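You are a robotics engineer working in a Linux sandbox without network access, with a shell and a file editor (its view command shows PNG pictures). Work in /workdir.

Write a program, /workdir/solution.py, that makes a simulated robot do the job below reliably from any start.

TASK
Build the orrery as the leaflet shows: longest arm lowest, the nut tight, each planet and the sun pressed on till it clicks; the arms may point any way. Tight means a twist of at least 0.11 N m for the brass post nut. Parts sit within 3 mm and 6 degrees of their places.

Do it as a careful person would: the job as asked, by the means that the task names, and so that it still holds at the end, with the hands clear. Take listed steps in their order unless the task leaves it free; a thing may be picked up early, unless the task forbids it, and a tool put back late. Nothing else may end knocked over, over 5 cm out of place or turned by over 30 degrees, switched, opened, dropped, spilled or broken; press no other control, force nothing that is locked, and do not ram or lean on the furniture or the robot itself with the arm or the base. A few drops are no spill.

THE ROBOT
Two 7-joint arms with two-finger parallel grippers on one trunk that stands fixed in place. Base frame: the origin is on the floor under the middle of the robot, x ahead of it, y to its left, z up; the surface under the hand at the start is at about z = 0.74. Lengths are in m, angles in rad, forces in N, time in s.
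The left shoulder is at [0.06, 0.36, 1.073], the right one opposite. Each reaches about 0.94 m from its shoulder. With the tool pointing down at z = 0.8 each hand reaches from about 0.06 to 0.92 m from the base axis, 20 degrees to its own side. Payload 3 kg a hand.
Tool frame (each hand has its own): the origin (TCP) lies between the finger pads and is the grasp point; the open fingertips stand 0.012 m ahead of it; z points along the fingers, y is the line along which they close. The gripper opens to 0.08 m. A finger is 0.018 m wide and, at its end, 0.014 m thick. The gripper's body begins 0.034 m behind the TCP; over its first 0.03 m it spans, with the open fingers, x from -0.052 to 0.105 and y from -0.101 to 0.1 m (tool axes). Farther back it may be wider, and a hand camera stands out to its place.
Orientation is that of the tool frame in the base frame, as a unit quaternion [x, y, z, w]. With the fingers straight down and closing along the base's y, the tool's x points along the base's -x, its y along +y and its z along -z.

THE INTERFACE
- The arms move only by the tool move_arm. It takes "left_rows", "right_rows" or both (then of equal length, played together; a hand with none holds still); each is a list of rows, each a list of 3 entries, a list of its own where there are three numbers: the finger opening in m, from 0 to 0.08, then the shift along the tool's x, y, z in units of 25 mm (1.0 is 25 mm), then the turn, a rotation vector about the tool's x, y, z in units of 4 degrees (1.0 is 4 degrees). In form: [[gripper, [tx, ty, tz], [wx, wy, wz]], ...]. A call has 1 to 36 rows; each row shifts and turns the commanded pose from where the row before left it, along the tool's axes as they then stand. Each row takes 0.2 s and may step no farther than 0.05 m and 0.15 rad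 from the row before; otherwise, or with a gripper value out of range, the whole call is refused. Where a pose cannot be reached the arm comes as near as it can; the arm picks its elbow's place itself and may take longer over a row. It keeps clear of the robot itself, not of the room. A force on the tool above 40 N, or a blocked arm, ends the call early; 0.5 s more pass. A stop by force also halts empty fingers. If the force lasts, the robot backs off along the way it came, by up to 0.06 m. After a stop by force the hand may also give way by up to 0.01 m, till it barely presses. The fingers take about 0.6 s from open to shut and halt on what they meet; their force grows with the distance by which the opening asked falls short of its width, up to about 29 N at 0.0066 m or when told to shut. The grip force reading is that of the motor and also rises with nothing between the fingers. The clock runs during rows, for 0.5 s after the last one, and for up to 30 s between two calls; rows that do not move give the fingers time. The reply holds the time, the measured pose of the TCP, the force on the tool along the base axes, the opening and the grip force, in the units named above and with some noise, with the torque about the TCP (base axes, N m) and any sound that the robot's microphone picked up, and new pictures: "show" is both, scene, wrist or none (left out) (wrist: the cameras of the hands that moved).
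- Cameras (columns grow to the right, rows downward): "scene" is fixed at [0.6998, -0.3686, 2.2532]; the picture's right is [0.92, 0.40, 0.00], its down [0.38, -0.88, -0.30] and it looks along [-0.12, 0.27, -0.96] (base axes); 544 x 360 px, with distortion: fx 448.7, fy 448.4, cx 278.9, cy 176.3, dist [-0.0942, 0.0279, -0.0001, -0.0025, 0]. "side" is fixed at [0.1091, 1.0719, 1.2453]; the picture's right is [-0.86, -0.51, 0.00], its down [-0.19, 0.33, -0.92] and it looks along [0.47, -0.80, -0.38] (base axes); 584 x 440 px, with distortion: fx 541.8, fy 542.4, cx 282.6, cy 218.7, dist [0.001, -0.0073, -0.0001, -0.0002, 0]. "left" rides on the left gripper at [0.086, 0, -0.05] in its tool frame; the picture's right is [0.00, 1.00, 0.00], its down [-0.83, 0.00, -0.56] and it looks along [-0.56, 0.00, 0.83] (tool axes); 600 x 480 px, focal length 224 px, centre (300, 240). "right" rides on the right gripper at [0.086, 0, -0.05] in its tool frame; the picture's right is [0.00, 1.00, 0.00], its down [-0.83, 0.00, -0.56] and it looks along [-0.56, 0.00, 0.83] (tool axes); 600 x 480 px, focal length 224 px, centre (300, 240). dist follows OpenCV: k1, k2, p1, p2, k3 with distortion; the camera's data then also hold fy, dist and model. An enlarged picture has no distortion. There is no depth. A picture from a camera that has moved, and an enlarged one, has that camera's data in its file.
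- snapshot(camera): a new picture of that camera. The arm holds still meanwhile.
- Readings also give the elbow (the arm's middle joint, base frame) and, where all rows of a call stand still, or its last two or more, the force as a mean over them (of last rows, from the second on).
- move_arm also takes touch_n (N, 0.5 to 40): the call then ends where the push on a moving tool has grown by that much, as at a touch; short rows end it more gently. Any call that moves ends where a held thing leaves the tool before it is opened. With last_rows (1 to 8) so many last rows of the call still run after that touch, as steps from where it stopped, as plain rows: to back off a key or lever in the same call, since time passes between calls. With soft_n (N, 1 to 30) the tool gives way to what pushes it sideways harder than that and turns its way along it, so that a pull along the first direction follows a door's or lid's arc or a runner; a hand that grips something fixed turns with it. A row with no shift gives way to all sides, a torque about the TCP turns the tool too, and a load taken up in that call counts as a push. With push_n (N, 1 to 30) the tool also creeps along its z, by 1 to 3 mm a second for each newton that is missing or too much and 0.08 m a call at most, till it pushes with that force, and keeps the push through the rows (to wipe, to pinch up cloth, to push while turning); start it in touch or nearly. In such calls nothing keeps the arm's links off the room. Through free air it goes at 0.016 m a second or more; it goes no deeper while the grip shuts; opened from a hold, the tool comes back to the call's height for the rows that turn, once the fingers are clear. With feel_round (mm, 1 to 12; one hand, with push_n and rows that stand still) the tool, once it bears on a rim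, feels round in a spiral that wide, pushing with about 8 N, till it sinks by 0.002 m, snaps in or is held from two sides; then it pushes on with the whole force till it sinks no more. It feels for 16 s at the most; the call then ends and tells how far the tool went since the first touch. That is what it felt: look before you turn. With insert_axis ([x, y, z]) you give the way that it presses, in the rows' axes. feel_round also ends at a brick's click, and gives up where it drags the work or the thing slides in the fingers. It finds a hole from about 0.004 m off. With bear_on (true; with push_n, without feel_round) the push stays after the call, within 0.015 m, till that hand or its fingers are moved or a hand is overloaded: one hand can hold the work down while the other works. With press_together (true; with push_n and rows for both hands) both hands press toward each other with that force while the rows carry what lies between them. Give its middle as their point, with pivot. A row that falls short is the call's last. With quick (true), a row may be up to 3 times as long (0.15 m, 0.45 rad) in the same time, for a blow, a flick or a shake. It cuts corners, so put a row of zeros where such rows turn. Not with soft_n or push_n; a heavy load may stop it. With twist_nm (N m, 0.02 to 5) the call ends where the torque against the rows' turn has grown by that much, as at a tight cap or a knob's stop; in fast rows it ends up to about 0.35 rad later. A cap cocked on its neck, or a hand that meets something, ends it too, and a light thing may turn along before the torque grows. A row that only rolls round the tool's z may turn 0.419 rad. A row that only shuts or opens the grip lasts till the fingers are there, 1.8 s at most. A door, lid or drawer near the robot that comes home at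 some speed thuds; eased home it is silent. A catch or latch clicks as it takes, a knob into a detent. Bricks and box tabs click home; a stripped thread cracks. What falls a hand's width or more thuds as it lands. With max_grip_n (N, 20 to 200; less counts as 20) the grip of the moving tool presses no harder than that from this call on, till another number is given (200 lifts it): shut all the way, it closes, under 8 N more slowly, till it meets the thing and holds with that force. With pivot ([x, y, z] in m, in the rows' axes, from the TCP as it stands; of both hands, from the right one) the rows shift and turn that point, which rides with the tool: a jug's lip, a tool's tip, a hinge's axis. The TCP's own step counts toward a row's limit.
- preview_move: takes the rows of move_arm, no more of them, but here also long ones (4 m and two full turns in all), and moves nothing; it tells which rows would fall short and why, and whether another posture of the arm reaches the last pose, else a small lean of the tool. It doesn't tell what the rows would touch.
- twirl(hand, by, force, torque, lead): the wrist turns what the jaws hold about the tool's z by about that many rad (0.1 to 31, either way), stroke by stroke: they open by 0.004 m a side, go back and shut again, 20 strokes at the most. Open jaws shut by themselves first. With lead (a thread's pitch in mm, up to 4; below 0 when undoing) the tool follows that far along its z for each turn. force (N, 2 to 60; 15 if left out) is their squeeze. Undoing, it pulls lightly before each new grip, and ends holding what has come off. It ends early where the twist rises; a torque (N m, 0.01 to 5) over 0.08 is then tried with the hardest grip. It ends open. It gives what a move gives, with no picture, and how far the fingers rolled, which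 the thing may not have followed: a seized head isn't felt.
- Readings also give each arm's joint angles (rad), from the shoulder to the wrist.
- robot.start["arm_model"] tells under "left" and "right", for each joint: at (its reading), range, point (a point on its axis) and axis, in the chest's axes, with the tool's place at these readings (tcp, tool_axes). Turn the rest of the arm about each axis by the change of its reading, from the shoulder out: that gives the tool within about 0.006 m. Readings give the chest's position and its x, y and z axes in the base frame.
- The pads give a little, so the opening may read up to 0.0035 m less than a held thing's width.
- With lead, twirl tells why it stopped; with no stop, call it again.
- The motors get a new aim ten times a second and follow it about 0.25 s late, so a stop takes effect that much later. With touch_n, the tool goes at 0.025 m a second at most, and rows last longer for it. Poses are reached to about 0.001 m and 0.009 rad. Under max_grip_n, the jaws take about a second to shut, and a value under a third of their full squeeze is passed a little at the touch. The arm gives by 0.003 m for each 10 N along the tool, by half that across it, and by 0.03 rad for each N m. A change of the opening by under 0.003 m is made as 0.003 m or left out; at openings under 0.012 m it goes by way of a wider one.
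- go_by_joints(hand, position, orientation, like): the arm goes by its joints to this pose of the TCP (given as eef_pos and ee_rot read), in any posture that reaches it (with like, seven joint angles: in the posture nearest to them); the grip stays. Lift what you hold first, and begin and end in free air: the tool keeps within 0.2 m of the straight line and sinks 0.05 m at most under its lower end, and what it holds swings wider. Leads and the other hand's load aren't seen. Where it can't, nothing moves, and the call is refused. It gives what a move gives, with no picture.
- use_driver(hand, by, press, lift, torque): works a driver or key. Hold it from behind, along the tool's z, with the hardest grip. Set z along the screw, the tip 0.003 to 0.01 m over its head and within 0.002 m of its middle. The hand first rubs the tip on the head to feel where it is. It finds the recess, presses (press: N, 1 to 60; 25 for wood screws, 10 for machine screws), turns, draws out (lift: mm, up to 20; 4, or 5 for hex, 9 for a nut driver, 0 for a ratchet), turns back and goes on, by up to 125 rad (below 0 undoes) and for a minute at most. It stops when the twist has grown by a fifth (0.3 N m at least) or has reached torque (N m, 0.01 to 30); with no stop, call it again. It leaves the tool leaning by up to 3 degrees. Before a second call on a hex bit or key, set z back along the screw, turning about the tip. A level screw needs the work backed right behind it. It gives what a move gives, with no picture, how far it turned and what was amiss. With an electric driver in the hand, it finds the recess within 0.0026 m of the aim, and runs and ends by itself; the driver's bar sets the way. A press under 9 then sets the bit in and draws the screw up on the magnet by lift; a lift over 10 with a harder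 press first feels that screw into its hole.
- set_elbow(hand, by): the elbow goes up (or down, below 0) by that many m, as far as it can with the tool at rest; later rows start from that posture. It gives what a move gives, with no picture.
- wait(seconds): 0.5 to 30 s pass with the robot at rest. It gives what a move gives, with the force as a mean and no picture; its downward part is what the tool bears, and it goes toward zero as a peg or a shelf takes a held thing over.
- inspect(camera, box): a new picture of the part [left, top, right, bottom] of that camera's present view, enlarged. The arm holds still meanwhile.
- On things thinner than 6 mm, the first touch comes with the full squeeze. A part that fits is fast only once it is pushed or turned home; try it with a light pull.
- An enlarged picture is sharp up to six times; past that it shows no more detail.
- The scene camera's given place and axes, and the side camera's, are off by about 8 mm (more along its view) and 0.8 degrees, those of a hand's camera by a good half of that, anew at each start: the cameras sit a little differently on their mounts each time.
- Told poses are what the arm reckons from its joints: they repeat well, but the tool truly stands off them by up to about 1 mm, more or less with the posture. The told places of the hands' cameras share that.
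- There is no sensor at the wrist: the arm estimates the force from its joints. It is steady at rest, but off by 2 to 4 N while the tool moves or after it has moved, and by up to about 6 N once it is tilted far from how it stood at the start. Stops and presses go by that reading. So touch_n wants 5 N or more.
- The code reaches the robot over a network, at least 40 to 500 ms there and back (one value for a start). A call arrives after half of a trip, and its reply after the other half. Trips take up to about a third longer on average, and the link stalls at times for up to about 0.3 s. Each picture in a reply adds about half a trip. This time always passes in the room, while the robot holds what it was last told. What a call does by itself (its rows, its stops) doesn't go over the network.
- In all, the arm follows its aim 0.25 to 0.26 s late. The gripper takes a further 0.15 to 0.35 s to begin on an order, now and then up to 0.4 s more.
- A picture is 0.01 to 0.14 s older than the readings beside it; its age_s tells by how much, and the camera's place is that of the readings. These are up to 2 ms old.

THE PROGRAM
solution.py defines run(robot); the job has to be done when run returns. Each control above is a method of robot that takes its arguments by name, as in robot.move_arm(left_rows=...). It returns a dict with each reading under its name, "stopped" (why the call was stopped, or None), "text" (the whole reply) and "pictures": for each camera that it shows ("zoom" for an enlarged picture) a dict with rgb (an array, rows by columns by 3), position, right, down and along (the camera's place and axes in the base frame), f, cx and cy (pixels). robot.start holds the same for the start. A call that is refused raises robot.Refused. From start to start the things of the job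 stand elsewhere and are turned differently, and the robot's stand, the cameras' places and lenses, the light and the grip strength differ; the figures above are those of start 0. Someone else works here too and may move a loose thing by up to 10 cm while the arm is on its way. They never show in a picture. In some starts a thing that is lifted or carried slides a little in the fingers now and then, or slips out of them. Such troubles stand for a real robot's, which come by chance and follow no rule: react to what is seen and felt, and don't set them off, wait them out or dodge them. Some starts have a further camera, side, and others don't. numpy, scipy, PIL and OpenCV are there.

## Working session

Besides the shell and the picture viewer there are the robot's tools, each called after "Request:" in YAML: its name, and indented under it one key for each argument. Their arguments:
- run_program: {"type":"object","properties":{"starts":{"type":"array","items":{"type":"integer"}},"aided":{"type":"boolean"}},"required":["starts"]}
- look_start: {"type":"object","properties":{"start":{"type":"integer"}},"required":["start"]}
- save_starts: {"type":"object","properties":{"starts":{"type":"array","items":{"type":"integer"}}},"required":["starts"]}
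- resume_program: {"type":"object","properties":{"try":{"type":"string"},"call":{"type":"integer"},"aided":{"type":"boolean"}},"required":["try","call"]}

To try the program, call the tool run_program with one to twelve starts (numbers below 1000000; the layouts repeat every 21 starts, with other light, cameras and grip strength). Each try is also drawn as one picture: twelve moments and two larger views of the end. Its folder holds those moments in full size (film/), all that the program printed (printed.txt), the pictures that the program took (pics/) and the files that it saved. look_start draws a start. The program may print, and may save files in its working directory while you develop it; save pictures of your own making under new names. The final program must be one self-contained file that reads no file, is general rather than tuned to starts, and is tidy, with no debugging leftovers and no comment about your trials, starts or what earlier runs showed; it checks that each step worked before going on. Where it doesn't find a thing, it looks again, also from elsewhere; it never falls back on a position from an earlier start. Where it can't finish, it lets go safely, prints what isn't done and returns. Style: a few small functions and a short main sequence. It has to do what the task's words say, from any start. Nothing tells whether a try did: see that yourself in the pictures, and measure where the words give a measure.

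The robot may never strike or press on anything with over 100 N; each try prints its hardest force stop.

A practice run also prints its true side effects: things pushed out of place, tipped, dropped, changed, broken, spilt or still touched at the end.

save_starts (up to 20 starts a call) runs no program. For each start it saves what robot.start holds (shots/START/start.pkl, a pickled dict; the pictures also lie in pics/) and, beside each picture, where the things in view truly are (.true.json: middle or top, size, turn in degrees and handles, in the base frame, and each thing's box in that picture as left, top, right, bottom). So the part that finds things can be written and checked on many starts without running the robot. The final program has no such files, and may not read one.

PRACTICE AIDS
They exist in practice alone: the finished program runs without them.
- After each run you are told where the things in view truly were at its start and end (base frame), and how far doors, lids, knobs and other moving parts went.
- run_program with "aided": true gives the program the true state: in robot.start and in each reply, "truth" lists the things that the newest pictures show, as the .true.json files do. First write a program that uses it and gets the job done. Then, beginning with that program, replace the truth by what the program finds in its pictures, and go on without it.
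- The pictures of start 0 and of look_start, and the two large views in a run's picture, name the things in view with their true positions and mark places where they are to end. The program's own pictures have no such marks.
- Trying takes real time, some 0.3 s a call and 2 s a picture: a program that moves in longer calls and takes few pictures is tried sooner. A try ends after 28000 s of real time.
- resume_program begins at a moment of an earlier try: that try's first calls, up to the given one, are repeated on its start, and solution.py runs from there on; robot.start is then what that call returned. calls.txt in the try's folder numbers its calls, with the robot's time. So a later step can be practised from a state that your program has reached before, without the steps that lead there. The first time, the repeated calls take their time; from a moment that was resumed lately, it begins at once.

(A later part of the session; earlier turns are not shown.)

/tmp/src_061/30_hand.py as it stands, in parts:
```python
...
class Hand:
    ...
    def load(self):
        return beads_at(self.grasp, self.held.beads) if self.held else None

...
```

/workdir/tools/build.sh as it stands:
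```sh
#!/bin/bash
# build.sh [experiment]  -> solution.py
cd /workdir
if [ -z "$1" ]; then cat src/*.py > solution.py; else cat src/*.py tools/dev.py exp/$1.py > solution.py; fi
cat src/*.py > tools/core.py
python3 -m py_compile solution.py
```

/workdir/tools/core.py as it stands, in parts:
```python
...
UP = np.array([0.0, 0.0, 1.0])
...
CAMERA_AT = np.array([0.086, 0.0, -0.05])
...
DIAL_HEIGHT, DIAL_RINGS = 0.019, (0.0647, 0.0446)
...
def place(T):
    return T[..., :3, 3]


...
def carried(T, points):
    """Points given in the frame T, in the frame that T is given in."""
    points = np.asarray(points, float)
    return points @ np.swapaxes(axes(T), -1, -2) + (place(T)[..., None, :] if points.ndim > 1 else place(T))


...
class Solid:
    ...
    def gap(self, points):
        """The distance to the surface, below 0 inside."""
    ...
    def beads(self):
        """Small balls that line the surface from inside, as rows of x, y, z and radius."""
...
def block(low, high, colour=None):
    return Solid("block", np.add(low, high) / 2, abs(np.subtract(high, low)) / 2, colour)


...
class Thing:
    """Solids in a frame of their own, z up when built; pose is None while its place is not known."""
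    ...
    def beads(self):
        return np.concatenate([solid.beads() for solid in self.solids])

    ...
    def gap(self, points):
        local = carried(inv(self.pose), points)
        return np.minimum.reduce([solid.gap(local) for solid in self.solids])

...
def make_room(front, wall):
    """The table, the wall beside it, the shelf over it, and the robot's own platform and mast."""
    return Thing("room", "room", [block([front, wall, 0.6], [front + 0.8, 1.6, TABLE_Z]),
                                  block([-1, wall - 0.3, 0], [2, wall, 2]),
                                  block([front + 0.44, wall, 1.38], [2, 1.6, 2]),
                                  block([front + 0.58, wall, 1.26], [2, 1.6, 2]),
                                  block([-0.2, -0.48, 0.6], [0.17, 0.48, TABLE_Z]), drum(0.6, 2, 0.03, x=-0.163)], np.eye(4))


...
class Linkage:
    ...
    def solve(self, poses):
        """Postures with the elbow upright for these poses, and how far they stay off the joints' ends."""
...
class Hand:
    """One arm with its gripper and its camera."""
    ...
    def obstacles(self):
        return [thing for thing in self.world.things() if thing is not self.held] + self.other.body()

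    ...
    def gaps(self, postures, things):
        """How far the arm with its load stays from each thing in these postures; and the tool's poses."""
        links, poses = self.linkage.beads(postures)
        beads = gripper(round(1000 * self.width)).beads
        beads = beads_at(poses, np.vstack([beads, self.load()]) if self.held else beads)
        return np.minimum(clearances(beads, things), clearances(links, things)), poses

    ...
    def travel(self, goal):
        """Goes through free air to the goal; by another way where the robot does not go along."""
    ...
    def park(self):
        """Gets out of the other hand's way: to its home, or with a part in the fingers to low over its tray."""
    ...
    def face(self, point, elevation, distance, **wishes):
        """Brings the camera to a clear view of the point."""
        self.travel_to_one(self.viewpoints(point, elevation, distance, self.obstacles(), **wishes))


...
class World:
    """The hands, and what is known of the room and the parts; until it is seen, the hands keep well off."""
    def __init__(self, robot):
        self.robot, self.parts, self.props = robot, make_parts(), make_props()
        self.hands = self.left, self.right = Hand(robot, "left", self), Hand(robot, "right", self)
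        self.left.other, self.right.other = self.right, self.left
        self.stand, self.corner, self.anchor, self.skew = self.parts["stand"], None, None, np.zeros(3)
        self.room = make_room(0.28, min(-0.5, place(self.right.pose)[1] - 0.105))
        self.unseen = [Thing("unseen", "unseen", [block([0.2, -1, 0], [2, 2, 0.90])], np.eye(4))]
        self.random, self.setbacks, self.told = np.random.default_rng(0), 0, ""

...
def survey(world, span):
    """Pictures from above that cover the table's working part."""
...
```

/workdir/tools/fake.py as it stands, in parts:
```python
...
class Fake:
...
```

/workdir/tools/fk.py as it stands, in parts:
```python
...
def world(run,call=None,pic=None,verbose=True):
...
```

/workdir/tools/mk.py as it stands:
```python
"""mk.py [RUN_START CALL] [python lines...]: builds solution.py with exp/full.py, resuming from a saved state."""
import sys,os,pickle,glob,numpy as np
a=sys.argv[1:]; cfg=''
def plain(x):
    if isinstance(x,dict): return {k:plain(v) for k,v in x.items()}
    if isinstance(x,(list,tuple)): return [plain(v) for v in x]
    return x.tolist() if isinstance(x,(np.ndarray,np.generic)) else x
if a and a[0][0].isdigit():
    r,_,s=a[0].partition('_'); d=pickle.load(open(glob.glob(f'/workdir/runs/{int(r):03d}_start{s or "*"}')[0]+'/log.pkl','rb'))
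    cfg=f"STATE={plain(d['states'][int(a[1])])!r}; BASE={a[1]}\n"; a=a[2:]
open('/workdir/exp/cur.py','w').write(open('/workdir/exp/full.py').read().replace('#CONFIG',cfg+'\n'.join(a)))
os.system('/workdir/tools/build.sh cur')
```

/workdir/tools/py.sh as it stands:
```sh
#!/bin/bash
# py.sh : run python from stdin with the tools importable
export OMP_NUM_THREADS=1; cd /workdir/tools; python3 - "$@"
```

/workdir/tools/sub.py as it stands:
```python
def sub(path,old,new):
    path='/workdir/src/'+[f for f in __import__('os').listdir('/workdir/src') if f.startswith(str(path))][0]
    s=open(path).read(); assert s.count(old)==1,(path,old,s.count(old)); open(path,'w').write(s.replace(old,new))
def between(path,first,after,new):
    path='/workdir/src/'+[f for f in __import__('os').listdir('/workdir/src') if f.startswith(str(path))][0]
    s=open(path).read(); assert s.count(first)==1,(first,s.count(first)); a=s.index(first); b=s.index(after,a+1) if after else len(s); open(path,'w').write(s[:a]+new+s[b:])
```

Request:
run_program:
  starts: [40,41,28,21,27,34,43,44,46,47,29,66]

```text
start 40: the program ran to its end; ended at 5 s after 3 calls; force stops 0; side effects: none; picture: runs/062_start40/film.png
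truly, at the start (base frame, m): orrery stand middle [0.592, 0.067, 0.811], turned 33.0 degrees; blue neptune arm middle [0.58, 0.292, 0.808], turned 0.0 degrees; teal uranus arm middle [0.568, -0.152, 0.802], turned 0.0 degrees; yellow saturn arm middle [0.881, 0.413, 0.787], turned -76.0 degrees; brown jupiter arm middle [0.58, -0.091, 0.78], turned -164.0 degrees; red mars arm middle [0.528, 0.343, 0.787], turned 166.0 degrees; green earth arm middle [0.472, -0.223, 0.781], turned -140.0 degrees; white venus arm middle [0.451, 0.233, 0.767], turned -146.0 degrees; grey mercury arm middle [0.439, -0.041, 0.762], turned 102.0 degrees; cream planet ring middle [0.723, -0.322, 0.76], turned -90.0 degrees; blue neptune ball middle [0.578, -0.304, 0.757], turned 71.0 degrees; teal uranus ball middle [0.644, 0.508, 0.758], turned 31.0 degrees; yellow saturn ball middle [0.487, -0.396, 0.758], turned 141.0 degrees; brown jupiter ball middle [0.592, 0.543, 0.753], turned 35.0 degrees; red mars ball middle [0.797, -0.357, 0.746], turned -35.0 degrees; green earth ball middle [0.683, 0.398, 0.756], turned 102.0 degrees
truly, at the end (base frame, m): orrery stand middle [0.592, 0.067, 0.811], turned 33.0 degrees; blue neptune arm middle [0.58, 0.292, 0.808], turned 0.0 degrees; teal uranus arm middle [0.568, -0.152, 0.802], turned 0.0 degrees; yellow saturn arm middle [0.881, 0.413, 0.787], turned -76.0 degrees; brown jupiter arm middle [0.58, -0.091, 0.78], turned -164.0 degrees; red mars arm middle [0.528, 0.343, 0.787], turned 166.0 degrees; green earth arm middle [0.472, -0.223, 0.781], turned -140.0 degrees; white venus arm middle [0.451, 0.233, 0.767], turned -146.0 degrees; grey mercury arm middle [0.439, -0.041, 0.762], turned 102.0 degrees; cream planet ring middle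 [0.723, -0.322, 0.76], turned -90.0 degrees; blue neptune ball middle [0.578, -0.304, 0.757], turned 71.0 degrees; teal uranus ball middle [0.644, 0.508, 0.758], turned 31.0 degrees; yellow saturn ball middle [0.487, -0.396, 0.758], turned 141.0 degrees; brown jupiter ball middle [0.592, 0.543, 0.753], turned 35.0 degrees; red mars ball middle [0.797, -0.357, 0.746], turned -35.0 degrees; green earth ball middle [0.683, 0.398, 0.756], turned 102.0 degrees
-0 p0 F [0, -1, 2] w 0.0802  
Trying again: the right hand finds no clear way to [ 0.34 -0.38  1.12].
#2 t=4 L go_b  [0.3402, 0.3801, 1.12] y-0 p0 F [1, -1, 2] w 0.0802  
Trying again: the right hand finds no clear way to [ 0.34 -0.38  1.12].
#3 t=5 L go_b  [0.3401, 0.3801, 1.12] y-0 p0 F [1, -1, 2] w 0.0802  
RSS 136 CPU 1
FAILED NoWay('the right hand finds no clear way to [ 0.34 -0.38  1.12]')

start 41: the program ran to its end; ended at 6 s after 4 calls; force stops 0; side effects: none; picture: runs/062_start41/film.png
truly, at the start (base frame, m): orrery stand middle [0.639, 0.095, 0.811], turned 165.0 degrees; blue neptune arm middle [0.571, 0.339, 0.808], turned -1.0 degrees; teal uranus arm middle [0.567, -0.128, 0.802], turned -2.0 degrees; yellow saturn arm middle [0.647, 0.388, 0.796], turned 179.0 degrees; brown jupiter arm middle [0.807, -0.275, 0.78], turned -93.0 degrees; red mars arm middle [0.651, 0.576, 0.785], turned -33.0 degrees; green earth arm middle [0.526, -0.238, 0.781], turned 68.0 degrees; white venus arm middle [0.703, 0.471, 0.776], turned 67.0 degrees; grey mercury arm middle [0.688, -0.196, 0.771], turned -89.0 degrees; cream planet ring middle [0.714, -0.304, 0.76], turned -92.0 degrees; blue neptune ball middle [0.485, 0.042, 0.748], turned 112.0 degrees; teal uranus ball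 middle [0.629, 0.254, 0.749], turned 19.0 degrees; yellow saturn ball middle [0.538, -0.357, 0.758], turned 148.0 degrees; brown jupiter ball middle [0.777, 0.511, 0.755], turned 177.0 degrees; red mars ball middle [0.491, -0.378, 0.746], turned -54.0 degrees; green earth ball middle [0.463, 0.623, 0.747], turned -100.0 degrees
truly, at the end (base frame, m): orrery stand middle [0.639, 0.095, 0.811], turned 165.0 degrees; blue neptune arm middle [0.571, 0.339, 0.808], turned -1.0 degrees; teal uranus arm middle [0.567, -0.128, 0.802], turned -2.0 degrees; yellow saturn arm middle [0.647, 0.388, 0.796], turned 179.0 degrees; brown jupiter arm middle [0.807, -0.275, 0.78], turned -93.0 degrees; red mars arm middle [0.651, 0.576, 0.785], turned -33.0 degrees; green earth arm middle [0.526, -0.238, 0.781], turned 68.0 degrees; white venus arm middle [0.703, 0.471, 0.776], turned 67.0 degrees; grey mercury arm middle [0.688, -0.196, 0.771], turned -89.0 degrees; cream planet ring middle [0.714, -0.304, 0.76], turned -92.0 degrees; blue neptune ball middle [0.485, 0.042, 0.748], turned 112.0 degrees; teal uranus ball middle [0.629, 0.254, 0.749], turned 19.0 degrees; yellow saturn ball middle [0.538, -0.357, 0.758], turned 148.0 degrees; brown jupiter ball middle [0.777, 0.511, 0.755], turned 177.0 degrees; red mars ball middle [0.491, -0.378, 0.746], turned -54.0 degrees; green earth ball middle [0.463, 0.623, 0.747], turned -100.0 degrees
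 p0 F [1, -1, 0] w 0.0799  
Trying again: the right hand finds no clear way to [ 0.34 -0.38  1.12].
#3 t=5 L go_b  [0.3399, 0.3802, 1.1201] y0 p0 F [1, -1, 0] w 0.0799  
Trying again: the right hand finds no clear way to [ 0.34 -0.38  1.12].
#4 t=6 L go_b  [0.3399, 0.3802, 1.1201] y0 p0 F [1, -1, 0] w 0.0799  
RSS 135 CPU 1
FAILED NoWay('the right hand finds no clear way to [ 0.34 -0.38  1.12]')

start 28: the program ran to its end; ended at 6 s after 4 calls; force stops 0; side effects: none; picture: runs/062_start28/film.png
truly, at the start (base frame, m): orrery stand middle [0.714, 0.038, 0.811], turned -87.0 degrees; blue neptune arm middle [0.68, 0.242, 0.808], turned 0.0 degrees; teal uranus arm middle [0.668, -0.202, 0.802], turned 0.0 degrees; yellow saturn arm middle [0.755, 0.292, 0.796], turned 180.0 degrees; brown jupiter arm middle [0.684, -0.521, 0.78], turned -26.0 degrees; red mars arm middle [0.606, 0.165, 0.778], turned -2.0 degrees; green earth arm middle [0.746, -0.119, 0.772], turned 106.0 degrees; white venus arm middle [0.551, 0.533, 0.767], turned 62.0 degrees; grey mercury arm middle [0.759, -0.291, 0.771], turned 23.0 degrees; cream planet ring middle [0.823, -0.372, 0.76], turned -90.0 degrees; blue neptune ball middle [0.689, -0.418, 0.757], turned 5.0 degrees; teal uranus ball middle [0.577, 0.104, 0.749], turned -161.0 degrees; yellow saturn ball middle [0.611, -0.104, 0.758], turned 155.0 degrees; brown jupiter ball middle [0.633, 0.397, 0.765], turned 56.0 degrees; red mars ball middle [0.925, -0.393, 0.746], turned 47.0 degrees; green earth ball middle [0.842, 0.086, 0.747], turned 89.0 degrees
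truly, at the end (base frame, m): orrery stand middle [0.714, 0.038, 0.811], turned -87.0 degrees; blue neptune arm middle [0.68, 0.242, 0.808], turned 0.0 degrees; teal uranus arm middle [0.668, -0.202, 0.802], turned 0.0 degrees; yellow saturn arm middle [0.755, 0.292, 0.796], turned 180.0 degrees; brown jupiter arm middle [0.684, -0.521, 0.78], turned -26.0 degrees; red mars arm middle [0.606, 0.165, 0.778], turned -2.0 degrees; green earth arm middle [0.746, -0.119, 0.772], turned 106.0 degrees; white venus arm middle [0.551, 0.533, 0.767], turned 62.0 degrees; grey mercury arm middle [0.759, -0.291, 0.771], turned 23.0 degrees; cream planet ring middle [0.823, -0.372, 0.76], turned -90.0 degrees; blue neptune ball middle [0.689, -0.418, 0.757], turned 5.0 degrees; teal uranus ball middle [0.577, 0.104, 0.749], turned -161.0 degrees; yellow saturn ball middle [0.611, -0.104, 0.758], turned 155.0 degrees; brown jupiter ball middle [0.633, 0.397, 0.765], turned 56.0 degrees; red mars ball middle [0.925, -0.393, 0.746], turned 47.0 degrees; green earth ball middle [0.842, 0.086, 0.747], turned 89.0 degrees
 p0 F [-1, 0, 0] w 0.0801  
Trying again: the right hand finds no clear way to [ 0.34 -0.38  1.12].
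#3 t=4 L go_b  [0.3403, 0.3799, 1.12] y-0 p-0 F [0, -1, 0] w 0.0801  
Trying again: the right hand finds no clear way to [ 0.34 -0.38  1.12].
#4 t=6 L go_b  [0.3403, 0.3799, 1.12] y-0 p-0 F [0, -1, 0] w 0.0801  
RSS 135 CPU 1
FAILED NoWay('the right hand finds no clear way to [ 0.34 -0.38  1.12]')

start 21: the program ran to its end; ended at 5 s after 3 calls; force stops 0; side effects: none; picture: runs/062_start21/film.png
truly, at the start (base frame, m): orrery stand middle [0.478, 0.077, 0.811], turned -23.0 degrees; blue neptune arm middle [0.48, 0.342, 0.808], turned 0.0 degrees; teal uranus arm middle [0.468, -0.102, 0.802], turned 0.0 degrees; yellow saturn arm middle [0.71, 0.603, 0.787], turned -2.0 degrees; brown jupiter arm middle [0.575, -0.152, 0.789], turned 180.0 degrees; red mars arm middle [0.357, 0.478, 0.787], turned -40.0 degrees; green earth arm middle [0.324, -0.009, 0.772], turned 99.0 degrees; white venus arm middle [0.522, 0.252, 0.767], turned -135.0 degrees; grey mercury arm middle [0.534, -0.315, 0.771], turned -87.0 degrees; cream planet ring middle [0.623, -0.272, 0.76], turned -90.0 degrees; blue neptune ball middle [0.706, -0.306, 0.748], turned -32.0 degrees; teal uranus ball middle [0.429, 0.276, 0.749], turned -105.0 degrees; yellow saturn ball middle [0.334, -0.271, 0.758], turned 147.0 degrees; brown jupiter ball middle [0.718, 0.487, 0.753], turned -49.0 degrees; red mars ball middle [0.536, -0.401, 0.746], turned -143.0 degrees; green earth ball middle [0.395, 0.402, 0.756], turned 90.0 degrees
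truly, at the end (base frame, m): orrery stand middle [0.478, 0.077, 0.811], turned -23.0 degrees; blue neptune arm middle [0.48, 0.342, 0.808], turned 0.0 degrees; teal uranus arm middle [0.468, -0.102, 0.802], turned 0.0 degrees; yellow saturn arm middle [0.71, 0.603, 0.787], turned -2.0 degrees; brown jupiter arm middle [0.575, -0.152, 0.789], turned 180.0 degrees; red mars arm middle [0.357, 0.478, 0.787], turned -40.0 degrees; green earth arm middle [0.324, -0.009, 0.772], turned 99.0 degrees; white venus arm middle [0.522, 0.252, 0.767], turned -135.0 degrees; grey mercury arm middle [0.534, -0.315, 0.771], turned -87.0 degrees; cream planet ring middle [0.623, -0.272, 0.76], turned -90.0 degrees; blue neptune ball middle [0.706, -0.306, 0.748], turned -32.0 degrees; teal uranus ball middle [0.429, 0.276, 0.749], turned -105.0 degrees; yellow saturn ball middle [0.334, -0.271, 0.758], turned 147.0 degrees; brown jupiter ball middle [0.718, 0.487, 0.753], turned -49.0 degrees; red mars ball middle [0.536, -0.401, 0.746], turned -143.0 degrees; green earth ball middle [0.395, 0.402, 0.756], turned 90.0 degrees
3] y-0 p0 F [1, 0, 0] w 0.08  
Trying again: the right hand finds no clear way to [ 0.34 -0.38  1.12].
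#2 t=3 L go_b  [0.3398, 0.3799, 1.1203] y-0 p-0 F [2, 0, 0] w 0.08  
Trying again: the right hand finds no clear way to [ 0.34 -0.38  1.12].
#3 t=5 L go_b  [0.3398, 0.3799, 1.1203] y-0 p0 F [2, 0, 0] w 0.08  
RSS 135 CPU 1
FAILED NoWay('the right hand finds no clear way to [ 0.34 -0.38  1.12]')

start 27: the program ran to its end; ended at 5 s after 3 calls; force stops 0; side effects: none; picture: runs/062_start27/film.png
truly, at the start (base frame, m): orrery stand middle [0.503, 0.124, 0.811], turned -31.0 degrees; blue neptune arm middle [0.48, 0.342, 0.808], turned 0.0 degrees; teal uranus arm middle [0.468, -0.102, 0.802], turned 0.0 degrees; yellow saturn arm middle [0.641, 0.553, 0.796], turned 79.0 degrees; brown jupiter arm middle [0.575, -0.152, 0.789], turned 180.0 degrees; red mars arm middle [0.464, 0.545, 0.787], turned 94.0 degrees; green earth arm middle [0.54, -0.022, 0.772], turned 170.0 degrees; white venus arm middle [0.517, 0.268, 0.767], turned -1.0 degrees; grey mercury arm middle [0.349, -0.323, 0.771], turned -170.0 degrees; cream planet ring middle [0.623, -0.272, 0.76], turned -90.0 degrees; blue neptune ball middle [0.561, -0.254, 0.757], turned 25.0 degrees; teal uranus ball middle [0.673, 0.401, 0.749], turned 100.0 degrees; yellow saturn ball middle [0.491, -0.384, 0.758], turned 160.0 degrees; brown jupiter ball middle [0.395, 0.518, 0.762], turned -118.0 degrees; red mars ball middle [0.442, -0.398, 0.746], turned 45.0 degrees; green earth ball middle [0.435, 0.383, 0.756], turned 175.0 degrees
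truly, at the end (base frame, m): orrery stand middle [0.503, 0.124, 0.811], turned -31.0 degrees; blue neptune arm middle [0.48, 0.342, 0.808], turned 0.0 degrees; teal uranus arm middle [0.468, -0.102, 0.802], turned 0.0 degrees; yellow saturn arm middle [0.641, 0.553, 0.796], turned 79.0 degrees; brown jupiter arm middle [0.575, -0.152, 0.789], turned 180.0 degrees; red mars arm middle [0.464, 0.545, 0.787], turned 94.0 degrees; green earth arm middle [0.54, -0.022, 0.772], turned 170.0 degrees; white venus arm middle [0.517, 0.268, 0.767], turned -1.0 degrees; grey mercury arm middle [0.349, -0.323, 0.771], turned -170.0 degrees; cream planet ring middle [0.623, -0.272, 0.76], turned -90.0 degrees; blue neptune ball middle [0.561, -0.254, 0.757], turned 25.0 degrees; teal uranus ball middle [0.673, 0.401, 0.749], turned 100.0 degrees; yellow saturn ball middle [0.491, -0.384, 0.758], turned 160.0 degrees; brown jupiter ball middle [0.395, 0.518, 0.762], turned -118.0 degrees; red mars ball middle [0.442, -0.398, 0.746], turned 45.0 degrees; green earth ball middle [0.435, 0.383, 0.756], turned 175.0 degrees
p0 F [1, -1, 1] w 0.0801  
Trying again: the right hand finds no clear way to [ 0.34 -0.38  1.12].
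#2 t=4 L go_b  [0.3398, 0.3796, 1.1202] y0 p-0 F [1, 0, 1] w 0.0801  
Trying again: the right hand finds no clear way to [ 0.34 -0.38  1.12].
#3 t=5 L go_b  [0.3398, 0.3796, 1.1202] y0 p-0 F [1, -1, 1] w 0.0801  
RSS 135 CPU 1
FAILED NoWay('the right hand finds no clear way to [ 0.34 -0.38  1.12]')

start 34: the program ran to its end; ended at 8 s after 4 calls; force stops 0; side effects: none; picture: runs/062_start34/film.png
truly, at the start (base frame, m): orrery stand middle [0.623, 0.127, 0.811], turned -94.0 degrees; blue neptune arm middle [0.58, 0.342, 0.808], turned 0.0 degrees; teal uranus arm middle [0.565, -0.116, 0.802], turned -4.0 degrees; yellow saturn arm middle [0.77, 0.411, 0.795], turned -178.0 degrees; brown jupiter arm middle [0.676, -0.008, 0.78], turned 161.0 degrees; red mars arm middle [0.416, 0.549, 0.778], turned 92.0 degrees; green earth arm middle [0.484, -0.182, 0.781], turned -145.0 degrees; white venus arm middle [0.696, 0.489, 0.776], turned 82.0 degrees; grey mercury arm middle [0.463, 0.038, 0.762], turned 152.0 degrees; cream planet ring middle [0.708, -0.296, 0.76], turned -94.0 degrees; blue neptune ball middle [0.482, -0.346, 0.748], turned 174.0 degrees; teal uranus ball middle [0.735, 0.313, 0.755], turned -98.0 degrees; yellow saturn ball middle [0.551, -0.248, 0.765], turned 130.0 degrees; brown jupiter ball middle [0.782, 0.532, 0.753], turned -122.0 degrees; red mars ball middle [0.524, -0.349, 0.746], turned -140.0 degrees; green earth ball middle [0.51, 0.307, 0.75], turned 74.0 degrees
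truly, at the end (base frame, m): orrery stand middle [0.623, 0.127, 0.811], turned -94.0 degrees; blue neptune arm middle [0.58, 0.342, 0.808], turned 0.0 degrees; teal uranus arm middle [0.565, -0.116, 0.802], turned -4.0 degrees; yellow saturn arm middle [0.77, 0.411, 0.795], turned -178.0 degrees; brown jupiter arm middle [0.676, -0.008, 0.78], turned 161.0 degrees; red mars arm middle [0.416, 0.549, 0.778], turned 92.0 degrees; green earth arm middle [0.484, -0.182, 0.781], turned -145.0 degrees; white venus arm middle [0.696, 0.489, 0.776], turned 82.0 degrees; grey mercury arm middle [0.463, 0.038, 0.762], turned 152.0 degrees; cream planet ring middle [0.708, -0.296, 0.76], turned -94.0 degrees; blue neptune ball middle [0.482, -0.346, 0.748], turned 174.0 degrees; teal uranus ball middle [0.735, 0.313, 0.755], turned -98.0 degrees; yellow saturn ball middle [0.551, -0.248, 0.765], turned 130.0 degrees; brown jupiter ball middle [0.782, 0.532, 0.753], turned -122.0 degrees; red mars ball middle [0.524, -0.349, 0.746], turned -140.0 degrees; green earth ball middle [0.51, 0.307, 0.75], turned 74.0 degrees
794, 1.1199] y0 p0 F [0, 1, 0] w 0.08  
Trying again: the right hand finds no clear way to [ 0.34 -0.38  1.12].
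#3 t=7 L go_b  [0.3394, 0.38, 1.12] y0 p0 F [1, 1, 0] w 0.08  
Trying again: the right hand finds no clear way to [ 0.34 -0.38  1.12].
#4 t=8 L go_b  [0.3395, 0.38, 1.1199] y0 p0 F [1, 1, 0] w 0.08  
RSS 135 CPU 1
FAILED NoWay('the right hand finds no clear way to [ 0.34 -0.38  1.12]')

start 43: the program ran to its end; ended at 6 s after 4 calls; force stops 0; side effects: none; picture: runs/062_start43/film.png
truly, at the start (base frame, m): orrery stand middle [0.602, 0.115, 0.811], turned 12.0 degrees; blue neptune arm middle [0.58, 0.342, 0.808], turned 0.0 degrees; teal uranus arm middle [0.568, -0.102, 0.802], turned 0.0 degrees; yellow saturn arm middle [0.655, 0.392, 0.796], turned 180.0 degrees; brown jupiter arm middle [0.909, -0.241, 0.78], turned -89.0 degrees; red mars arm middle [0.518, 0.442, 0.787], turned 0.0 degrees; green earth arm middle [0.608, -0.152, 0.781], turned -14.0 degrees; white venus arm middle [0.644, 0.282, 0.767], turned 163.0 degrees; grey mercury arm middle [0.45, -0.195, 0.771], turned -141.0 degrees; cream planet ring middle [0.723, -0.272, 0.76], turned -90.0 degrees; blue neptune ball middle [0.471, -0.346, 0.748], turned -21.0 degrees; teal uranus ball middle [0.574, 0.282, 0.749], turned -3.0 degrees; yellow saturn ball middle [0.537, -0.03, 0.758], turned 61.0 degrees; brown jupiter ball middle [0.525, 0.258, 0.753], turned -17.0 degrees; red mars ball middle [0.776, -0.012, 0.746], turned -163.0 degrees; green earth ball middle [0.49, 0.227, 0.747], turned 124.0 degrees
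truly, at the end (base frame, m): orrery stand middle [0.602, 0.115, 0.811], turned 12.0 degrees; blue neptune arm middle [0.58, 0.342, 0.808], turned 0.0 degrees; teal uranus arm middle [0.568, -0.102, 0.802], turned 0.0 degrees; yellow saturn arm middle [0.655, 0.392, 0.796], turned 180.0 degrees; brown jupiter arm middle [0.909, -0.241, 0.78], turned -89.0 degrees; red mars arm middle [0.518, 0.442, 0.787], turned 0.0 degrees; green earth arm middle [0.608, -0.152, 0.781], turned -14.0 degrees; white venus arm middle [0.644, 0.282, 0.767], turned 163.0 degrees; grey mercury arm middle [0.45, -0.195, 0.771], turned -141.0 degrees; cream planet ring middle [0.723, -0.272, 0.76], turned -90.0 degrees; blue neptune ball middle [0.471, -0.346, 0.748], turned -21.0 degrees; teal uranus ball middle [0.574, 0.282, 0.749], turned -3.0 degrees; yellow saturn ball middle [0.537, -0.03, 0.758], turned 61.0 degrees; brown jupiter ball middle [0.525, 0.258, 0.753], turned -17.0 degrees; red mars ball middle [0.776, -0.012, 0.746], turned -163.0 degrees; green earth ball middle [0.49, 0.227, 0.747], turned 124.0 degrees
] y0 p0 F [-1, 0, 2] w 0.08  
Trying again: the right hand finds no clear way to [ 0.34 -0.38  1.12].
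#3 t=5 L go_b  [0.3399, 0.3796, 1.1199] y0 p-0 F [-1, 0, 2] w 0.08  
Trying again: the right hand finds no clear way to [ 0.34 -0.38  1.12].
#4 t=6 L go_b  [0.3398, 0.3796, 1.1199] y0 p-0 F [-1, 0, 2] w 0.08  
RSS 135 CPU 1
FAILED NoWay('the right hand finds no clear way to [ 0.34 -0.38  1.12]')

start 44: the program ran to its end; ended at 6 s after 4 calls; force stops 0; side effects: none; picture: runs/062_start44/film.png
truly, at the start (base frame, m): orrery stand middle [0.561, 0.159, 0.811], turned 59.0 degrees; blue neptune arm middle [0.58, 0.342, 0.808], turned 0.0 degrees; teal uranus arm middle [0.559, -0.074, 0.802], turned 0.0 degrees; yellow saturn arm middle [0.815, 0.366, 0.793], turned -1.0 degrees; brown jupiter arm middle [0.73, -0.162, 0.789], turned 14.0 degrees; red mars arm middle [0.512, 0.647, 0.778], turned 128.0 degrees; green earth arm middle [0.53, -0.384, 0.772], turned -101.0 degrees; white venus arm middle [0.642, 0.598, 0.771], turned 115.0 degrees; grey mercury arm middle [0.623, -0.288, 0.771], turned 76.0 degrees; cream planet ring middle [0.713, -0.245, 0.76], turned -90.0 degrees; blue neptune ball middle [0.407, -0.216, 0.748], turned 177.0 degrees; teal uranus ball middle [0.477, 0.384, 0.758], turned -147.0 degrees; yellow saturn ball middle [0.472, 0.018, 0.758], turned -51.0 degrees; brown jupiter ball middle [0.721, 0.295, 0.753], turned 176.0 degrees; red mars ball middle [0.463, -0.274, 0.755], turned -121.0 degrees; green earth ball middle [0.804, 0.558, 0.747], turned -105.0 degrees
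truly, at the end (base frame, m): orrery stand middle [0.561, 0.159, 0.811], turned 59.0 degrees; blue neptune arm middle [0.58, 0.342, 0.808], turned 0.0 degrees; teal uranus arm middle [0.559, -0.074, 0.802], turned 0.0 degrees; yellow saturn arm middle [0.815, 0.366, 0.793], turned -1.0 degrees; brown jupiter arm middle [0.73, -0.162, 0.789], turned 14.0 degrees; red mars arm middle [0.512, 0.647, 0.778], turned 128.0 degrees; green earth arm middle [0.53, -0.384, 0.772], turned -101.0 degrees; white venus arm middle [0.642, 0.598, 0.771], turned 115.0 degrees; grey mercury arm middle [0.623, -0.288, 0.771], turned 76.0 degrees; cream planet ring middle [0.713, -0.245, 0.76], turned -90.0 degrees; blue neptune ball middle [0.407, -0.216, 0.748], turned 177.0 degrees; teal uranus ball middle [0.477, 0.384, 0.758], turned -147.0 degrees; yellow saturn ball middle [0.472, 0.018, 0.758], turned -51.0 degrees; brown jupiter ball middle [0.721, 0.295, 0.753], turned 176.0 degrees; red mars ball middle [0.463, -0.274, 0.755], turned -121.0 degrees; green earth ball middle [0.804, 0.558, 0.747], turned -105.0 degrees
 y0 p0 F [-1, -1, 1] w 0.08  
Trying again: the right hand finds no clear way to [ 0.34 -0.38  1.12].
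#3 t=5 L go_b  [0.3399, 0.3802, 1.1201] y0 p0 F [-1, -1, 1] w 0.08  
Trying again: the right hand finds no clear way to [ 0.34 -0.38  1.12].
#4 t=6 L go_b  [0.3398, 0.3802, 1.1201] y0 p0 F [-1, -1, 1] w 0.08  
RSS 136 CPU 1
FAILED NoWay('the right hand finds no clear way to [ 0.34 -0.38  1.12]')

start 46: the program ran to its end; ended at 5 s after 3 calls; force stops 0; side effects: none; picture: runs/062_start46/film.png
truly, at the start (base frame, m): orrery stand middle [0.608, 0.002, 0.811], turned -127.0 degrees; blue neptune arm middle [0.62, 0.247, 0.808], turned 0.0 degrees; teal uranus arm middle [0.592, -0.212, 0.802], turned 5.0 degrees; yellow saturn arm middle [0.68, 0.554, 0.787], turned -180.0 degrees; brown jupiter arm middle [0.702, -0.253, 0.789], turned -175.0 degrees; red mars arm middle [0.557, 0.347, 0.787], turned 0.0 degrees; green earth arm middle [0.557, -0.302, 0.781], turned 109.0 degrees; white venus arm middle [0.708, 0.15, 0.767], turned -164.0 degrees; grey mercury arm middle [0.726, -0.521, 0.762], turned 7.0 degrees; cream planet ring middle [0.759, -0.369, 0.76], turned -85.0 degrees; blue neptune ball middle [0.844, -0.456, 0.748], turned -55.0 degrees; teal uranus ball middle [0.526, 0.523, 0.748], turned 7.0 degrees; yellow saturn ball middle [0.75, -0.083, 0.758], turned -105.0 degrees; brown jupiter ball middle [0.461, 0.146, 0.753], turned 108.0 degrees; red mars ball middle [0.613, -0.14, 0.746], turned -10.0 degrees; green earth ball middle [0.59, 0.451, 0.756], turned 151.0 degrees
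truly, at the end (base frame, m): orrery stand middle [0.608, 0.002, 0.811], turned -127.0 degrees; blue neptune arm middle [0.62, 0.247, 0.808], turned 0.0 degrees; teal uranus arm middle [0.592, -0.212, 0.802], turned 5.0 degrees; yellow saturn arm middle [0.68, 0.554, 0.787], turned -180.0 degrees; brown jupiter arm middle [0.702, -0.253, 0.789], turned -175.0 degrees; red mars arm middle [0.557, 0.347, 0.787], turned 0.0 degrees; green earth arm middle [0.557, -0.302, 0.781], turned 109.0 degrees; white venus arm middle [0.708, 0.15, 0.767], turned -164.0 degrees; grey mercury arm middle [0.726, -0.521, 0.762], turned 7.0 degrees; cream planet ring middle [0.759, -0.369, 0.76], turned -85.0 degrees; blue neptune ball middle [0.844, -0.456, 0.748], turned -55.0 degrees; teal uranus ball middle [0.526, 0.523, 0.748], turned 7.0 degrees; yellow saturn ball middle [0.75, -0.083, 0.758], turned -105.0 degrees; brown jupiter ball middle [0.461, 0.146, 0.753], turned 108.0 degrees; red mars ball middle [0.613, -0.14, 0.746], turned -10.0 degrees; green earth ball middle [0.59, 0.451, 0.756], turned 151.0 degrees
 y-0 p0 F [2, 0, -1] w 0.0799  
Trying again: the right hand finds no clear way to [ 0.34 -0.38  1.12].
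#2 t=3 L go_b  [0.34, 0.3802, 1.12] y-0 p-0 F [2, 0, -2] w 0.0799  
Trying again: the right hand finds no clear way to [ 0.34 -0.38  1.12].
#3 t=5 L go_b  [0.34, 0.3802, 1.12] y-0 p-0 F [2, 0, -2] w 0.0799  
RSS 135 CPU 1
FAILED NoWay('the right hand finds no clear way to [ 0.34 -0.38  1.12]')

start 47: the program ran to its end; ended at 4 s after 3 calls; force stops 0; side effects: none; picture: runs/062_start47/film.png
truly, at the start (base frame, m): orrery stand middle [0.618, 0.076, 0.811], turned 88.0 degrees; blue neptune arm middle [0.63, 0.292, 0.808], turned 0.0 degrees; teal uranus arm middle [0.618, -0.152, 0.802], turned 0.0 degrees; yellow saturn arm middle [0.68, 0.578, 0.792], turned 123.0 degrees; brown jupiter arm middle [0.714, -0.431, 0.78], turned -15.0 degrees; red mars arm middle [0.548, 0.191, 0.778], turned -172.0 degrees; green earth arm middle [0.507, -0.221, 0.781], turned -38.0 degrees; white venus arm middle [0.844, 0.447, 0.767], turned 103.0 degrees; grey mercury arm middle [0.644, -0.079, 0.762], turned -77.0 degrees; cream planet ring middle [0.773, -0.322, 0.76], turned -90.0 degrees; blue neptune ball middle [0.783, -0.088, 0.748], turned -32.0 degrees; teal uranus ball middle [0.639, 0.194, 0.749], turned 174.0 degrees; yellow saturn ball middle [0.494, -0.086, 0.758], turned 18.0 degrees; brown jupiter ball middle [0.796, 0.549, 0.753], turned 155.0 degrees; red mars ball middle [0.759, -0.219, 0.755], turned -49.0 degrees; green earth ball middle [0.761, 0.244, 0.747], turned -107.0 degrees
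truly, at the end (base frame, m): orrery stand middle [0.618, 0.076, 0.811], turned 88.0 degrees; blue neptune arm middle [0.63, 0.292, 0.808], turned 0.0 degrees; teal uranus arm middle [0.618, -0.152, 0.802], turned 0.0 degrees; yellow saturn arm middle [0.68, 0.578, 0.792], turned 123.0 degrees; brown jupiter arm middle [0.714, -0.431, 0.78], turned -15.0 degrees; red mars arm middle [0.548, 0.191, 0.778], turned -172.0 degrees; green earth arm middle [0.507, -0.221, 0.781], turned -38.0 degrees; white venus arm middle [0.844, 0.447, 0.767], turned 103.0 degrees; grey mercury arm middle [0.644, -0.079, 0.762], turned -77.0 degrees; cream planet ring middle [0.773, -0.322, 0.76], turned -90.0 degrees; blue neptune ball middle [0.783, -0.088, 0.748], turned -32.0 degrees; teal uranus ball middle [0.639, 0.194, 0.749], turned 174.0 degrees; yellow saturn ball middle [0.494, -0.086, 0.758], turned 18.0 degrees; brown jupiter ball middle [0.796, 0.549, 0.753], turned 155.0 degrees; red mars ball middle [0.759, -0.219, 0.755], turned -49.0 degrees; green earth ball middle [0.761, 0.244, 0.747], turned -107.0 degrees
] y-0 p0 F [0, 0, 1] w 0.08  
Trying again: the right hand finds no clear way to [ 0.34 -0.38  1.12].
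#2 t=3 L go_b  [0.3403, 0.3802, 1.1197] y-0 p-0 F [0, 0, 1] w 0.08  
Trying again: the right hand finds no clear way to [ 0.34 -0.38  1.12].
#3 t=4 L go_b  [0.3403, 0.3802, 1.1197] y-0 p-0 F [0, 0, 1] w 0.08  
RSS 135 CPU 1
FAILED NoWay('the right hand finds no clear way to [ 0.34 -0.38  1.12]')

start 29: the program ran to its end; ended at 7 s after 4 calls; force stops 0; side effects: none; picture: runs/062_start29/film.png
truly, at the start (base frame, m): orrery stand middle [0.522, 0.121, 0.811], turned -94.0 degrees; blue neptune arm middle [0.526, 0.328, 0.808], turned 1.0 degrees; teal uranus arm middle [0.515, -0.088, 0.802], turned 0.0 degrees; yellow saturn arm middle [0.6, 0.38, 0.796], turned -179.0 degrees; brown jupiter arm middle [0.665, 0.083, 0.78], turned 73.0 degrees; red mars arm middle [0.461, 0.427, 0.787], turned 1.0 degrees; green earth arm middle [0.427, -0.015, 0.772], turned -169.0 degrees; white venus arm middle [0.721, 0.602, 0.767], turned 95.0 degrees; grey mercury arm middle [0.453, -0.363, 0.762], turned -9.0 degrees; cream planet ring middle [0.671, -0.257, 0.76], turned -90.0 degrees; blue neptune ball middle [0.462, -0.222, 0.757], turned -165.0 degrees; teal uranus ball middle [0.73, 0.368, 0.749], turned -115.0 degrees; yellow saturn ball middle [0.592, -0.363, 0.758], turned 152.0 degrees; brown jupiter ball middle [0.546, 0.508, 0.765], turned 62.0 degrees; red mars ball middle [0.677, -0.358, 0.746], turned 131.0 degrees; green earth ball middle [0.724, 0.466, 0.747], turned 98.0 degrees
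truly, at the end (base frame, m): orrery stand middle [0.522, 0.121, 0.811], turned -94.0 degrees; blue neptune arm middle [0.526, 0.328, 0.808], turned 1.0 degrees; teal uranus arm middle [0.515, -0.088, 0.802], turned 0.0 degrees; yellow saturn arm middle [0.6, 0.38, 0.796], turned -179.0 degrees; brown jupiter arm middle [0.665, 0.083, 0.78], turned 73.0 degrees; red mars arm middle [0.461, 0.427, 0.787], turned 1.0 degrees; green earth arm middle [0.427, -0.015, 0.772], turned -169.0 degrees; white venus arm middle [0.721, 0.602, 0.767], turned 95.0 degrees; grey mercury arm middle [0.453, -0.363, 0.762], turned -9.0 degrees; cream planet ring middle [0.671, -0.257, 0.76], turned -90.0 degrees; blue neptune ball middle [0.462, -0.222, 0.757], turned -165.0 degrees; teal uranus ball middle [0.73, 0.368, 0.749], turned -115.0 degrees; yellow saturn ball middle [0.592, -0.363, 0.758], turned 152.0 degrees; brown jupiter ball middle [0.546, 0.508, 0.765], turned 62.0 degrees; red mars ball middle [0.677, -0.358, 0.746], turned 131.0 degrees; green earth ball middle [0.724, 0.466, 0.747], turned 98.0 degrees
0 F [0, -1, 0] w 0.0799  
Trying again: the right hand finds no clear way to [ 0.34 -0.38  1.12].
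#3 t=6 L go_b  [0.3399, 0.3804, 1.1197] y0 p-0 F [0, -1, 0] w 0.0799  
Trying again: the right hand finds no clear way to [ 0.34 -0.38  1.12].
#4 t=7 L go_b  [0.3399, 0.3804, 1.1198] y0 p-0 F [0, -1, 0] w 0.0799  
RSS 135 CPU 1
FAILED NoWay('the right hand finds no clear way to [ 0.34 -0.38  1.12]')

start 66: the program ran to its end; ended at 5 s after 3 calls; force stops 0; side effects: none; picture: runs/062_start66/film.png
truly, at the start (base frame, m): orrery stand middle [0.555, 0.048, 0.811], turned -176.0 degrees; blue neptune arm middle [0.53, 0.292, 0.808], turned 0.0 degrees; teal uranus arm middle [0.518, -0.152, 0.802], turned 0.0 degrees; yellow saturn arm middle [0.595, 0.198, 0.787], turned 162.0 degrees; brown jupiter arm middle [0.467, -0.44, 0.78], turned 175.0 degrees; red mars arm middle [0.365, 0.512, 0.778], turned 93.0 degrees; green earth arm middle [0.458, -0.252, 0.781], turned 0.0 degrees; white venus arm middle [0.685, 0.548, 0.772], turned 108.0 degrees; grey mercury arm middle [0.836, -0.307, 0.762], turned 70.0 degrees; cream planet ring middle [0.673, -0.322, 0.76], turned -90.0 degrees; blue neptune ball middle [0.675, -0.236, 0.757], turned -55.0 degrees; teal uranus ball middle [0.417, 0.184, 0.749], turned -148.0 degrees; yellow saturn ball middle [0.678, -0.071, 0.758], turned -127.0 degrees; brown jupiter ball middle [0.583, 0.453, 0.762], turned 66.0 degrees; red mars ball middle [0.449, -0.203, 0.755], turned 7.0 degrees; green earth ball middle [0.377, 0.308, 0.747], turned 14.0 degrees
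truly, at the end (base frame, m): orrery stand middle [0.555, 0.048, 0.811], turned -176.0 degrees; blue neptune arm middle [0.53, 0.292, 0.808], turned 0.0 degrees; teal uranus arm middle [0.518, -0.152, 0.802], turned 0.0 degrees; yellow saturn arm middle [0.595, 0.198, 0.787], turned 162.0 degrees; brown jupiter arm middle [0.467, -0.44, 0.78], turned 175.0 degrees; red mars arm middle [0.365, 0.512, 0.778], turned 93.0 degrees; green earth arm middle [0.458, -0.252, 0.781], turned 0.0 degrees; white venus arm middle [0.685, 0.548, 0.772], turned 108.0 degrees; grey mercury arm middle [0.836, -0.307, 0.762], turned 70.0 degrees; cream planet ring middle [0.673, -0.322, 0.76], turned -90.0 degrees; blue neptune ball middle [0.675, -0.236, 0.757], turned -55.0 degrees; teal uranus ball middle [0.417, 0.184, 0.749], turned -148.0 degrees; yellow saturn ball middle [0.678, -0.071, 0.758], turned -127.0 degrees; brown jupiter ball middle [0.583, 0.453, 0.762], turned 66.0 degrees; red mars ball middle [0.449, -0.203, 0.755], turned 7.0 degrees; green earth ball middle [0.377, 0.308, 0.747], turned 14.0 degrees
1201] y0 p0 F [1, -2, 1] w 0.08  
Trying again: the right hand finds no clear way to [ 0.34 -0.38  1.12].
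#2 t=3 L go_b  [0.3397, 0.38, 1.1198] y0 p-0 F [1, -2, 0] w 0.08  
Trying again: the right hand finds no clear way to [ 0.34 -0.38  1.12].
#3 t=4 L go_b  [0.3397, 0.38, 1.1198] y0 p-0 F [1, -2, 0] w 0.08  
RSS 135 CPU 1
FAILED NoWay('the right hand finds no clear way to [ 0.34 -0.38  1.12]')
```

```bash
cd /workdir; tools/py.sh <<'E'
from fk import *
for n in (0,19,20,7):
    w=World(Fake(n)); h=w.right; things=h.obstacles(); q,room=h.linkage.solve(h.home[None])
    g,_=h.gaps(np.array([h.joints,q[0]]),things); print(n,place(h.pose),[t.name for t in things],g.T*1000,room)
    b=h.linkage.beads(np.array([h.joints,q[0]]))[0]; print((w.room.gap(b[...,:3])-b[...,3])*1000)
E
```

```text
0 [ 0.437 -0.428  1.073] ['room', 'unseen', 'arm', 'gripper'] [[ 0.667 30.    30.    30.   ]
 [27.927 30.    30.    30.   ]] [0.329]
[[ 89.257  95.713 102.17  108.627  28.504 127.096  75.769  87.892  94.15  101.632 150.604 118.809  51.87   51.656  51.643  51.631]
 [ 87.272  91.745  96.217 100.69   27.927 127.673  77.104  95.482 109.217 123.597 181.509 158.851  91.029  99.8    99.8    99.8  ]]
19 [ 0.466 -0.29   1.017] ['room', 'unseen', 'arm', 'gripper'] [[-4.896 30.    30.    30.   ]
 [-4.999 30.    30.    30.   ]] [0.33]
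[[ 47.349  44.822  42.295  39.768  -4.896  94.648  33.523  64.209  94.584 123.585 199.56  197.241 130.016 157.984 158.043 158.103]
 [ 54.303  58.73   63.156  67.583  -4.999  94.751  44.048  62.489  76.284  90.718 148.698 126.114  58.289  67.     67.     67.   ]]
20 [ 0.573 -0.299  1.033] ['room', 'unseen', 'arm', 'gripper'] [[-4.986 30.    30.    30.   ]
 [-5.1   30.    30.    30.   ]] [0.329]
[[ 49.395  49.013  48.632  48.25   -4.986  94.538  37.836  63.798  92.312 119.748 193.875 189.282 121.748 146.892 141.939 121.268]
 [ 54.186  58.597  63.007  67.417  -5.1    94.652  43.865  62.306  76.126  90.583 148.592 126.038  58.211  67.     67.     67.   ]]
7 [ 0.455 -0.38   1.06 ] ['room', 'unseen', 'arm', 'gripper'] [[-4.935 30.    30.    30.   ]
 [-4.872 30.    30.    30.   ]] [0.329]
[[ 51.756  53.512  55.269  57.025  -4.935  94.935  33.286  50.951  67.017  83.494 144.058 124.25   56.341  66.88   66.881  66.883]
 [ 54.475  58.949  63.424  67.898  -4.872  94.872  44.344  62.765  76.49   90.861 148.76  126.091  58.27   67.     67.     67.   ]]
```

```bash
cd /workdir; tools/py.sh <<'E'
import pickle,glob,numpy as np
for f in sorted(glob.glob('/workdir/runs/05[456]_*/log.pkl')):
    d=pickle.load(open(f,'rb'))
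    if d['states']: print(f.split('/')[3][:3]+f.split('/')[3][9:],np.round(d['states'][min(d['states'])]['corner'][:2],3).tolist(),end='; ')
E
cd /workdir; git diff --no-index --stat /tmp/src_056 src | tail -12; git diff --no-index /tmp/src_056/30_hand.py src/30_hand.py | grep -n "balls\|at_ends" 
```

```text
0542 [0.39, -0.534]; 0543 [0.342, -0.584]; 0544 [0.436, -0.636]; 0550 [0.296, -0.534]; 05512 [0.294, -0.534]; 05513 [0.39, -0.534]; 05522 [0.39, -0.534]; 05524 [0.342, -0.586]; 05525 [0.436, -0.634]; 0555 [0.438, -0.584]; 0556 [0.294, -0.532]; 0557 [0.482, -0.632]; 0558 [0.342, -0.534]; 0559 [0.344, -0.532]; 05610 [0.436, -0.634]; 05611 [0.342, -0.534]; 05614 [0.438, -0.534]; 05615 [0.392, -0.634]; 05616 [0.436, -0.634]; 05617 [0.388, -0.532]; 05618 [0.296, -0.534]; 05620 [0.39, -0.532]; 05642 [0.294, -0.534]; 05645 [0.344, -0.586]; 05649 [0.484, -0.628]; bash: git: command not found
bash: git: command not found
```

```bash
cd /workdir; tools/py.sh <<'E'
from sub import *
sub(15,'''    """The table, the wall beside it, the shelf over it, and the robot's own platform and mast."""
''','''    """The table, the wall, which leaves room for the shoulder, the shelf, and the robot's own platform and mast."""
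    wall = min(wall, -0.528)
''')
sub(50,'''make_room(0.28, min(-0.5, place(self.right.pose)[1] - 0.105))''','''make_room(0.28, place(self.right.pose)[1] - 0.105)''')
E
tools/build.sh; cat > tools/dry0.py <<'E'
"""dry0.py RUN... : the moves of take_stock with the Fake robot"""
from fk import *
import core
core.Hand.look=lambda s,p,span: type('V',(),dict(eye=carried(s.pose,CAMERA_AT)))
for run in sys.argv[1:]:
    w0=world(run,pic=None,verbose=False); st=w0.d['states'][min(w0.d['states'])]; w=World(Fake(int(run.split('_')[1])%21)); stage='home'
    try:
        for h in w.hands: h.travel(h.home)
        w.corner=np.array(st['corner']); w.room=make_room(*w.corner[:2]); stage='survey'
        w.unseen.append(Thing("unseen", "unseen", [block([w.corner[0] + 0.43, -1, 0], [2, 2, 1.02])], np.eye(4)))
        n=len(survey(w,0.44)); stage='calib'
        for p,T in zip(w.props,st['props']): p.pose=T
        w.stand.pose=st['parts']['stand'][0]; dial=carried(w.stand.pose,DIAL_HEIGHT*UP)
        for h in w.hands:
            h.other.park()
            for yaw,el in ((60, 70), (0, 60), (-60, 45), (-110, 70), (-165, 80)): h.face(dial,el,0.29,yaw=yaw*h.sign)
        print(run,'ok',n,w.robot.n,end='; ',flush=True)
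    except Failed as e: print(run,'FAIL',stage,e)
E
cd tools; ls ../shots | tr '\n' ' '; export OMP_NUM_THREADS=1; (timeout 560 python3 dry0.py 55_0 55_22 54_2 54_3 54_4 55_5 55_6 55_7 55_8 55_9  > /tmp/s1.txt 2>&1 &) ; timeout 560 python3 dry0.py 56_10 56_11 55_12 55_13 56_14 56_15 56_16 56_17 56_18 56_20 > /tmp/s2.txt 2>&1; sleep 5; cat /tmp/s1.txt /tmp/s2.txt
```

```text
0 1 10 11 12 13 14 15 16 17 18 19 2 20 3 4 5 6 7 8 9 55_0 ok 12 49; 55_22 ok 12 51; 54_2 ok 12 51; 54_3 ok 12 50; 54_4 ok 12 47; 55_5 ok 12 50; 55_6 ok 12 49; 55_7 ok 12 53; 55_8 ok 12 48; 55_9 ok 12 49; 56_10 ok 12 48; 56_11 ok 12 48; 55_12 ok 12 48; 55_13 ok 12 51; 56_14 ok 12 52; 56_15 ok 12 48; 56_16 ok 12 50; 56_17 ok 12 50; 56_18 ok 12 48; 56_20 ok 12 51; 
```

```bash
cd /workdir; python3 tools/mk.py "STEPS=ORDER[:1]"
```

```text
(no output)
```

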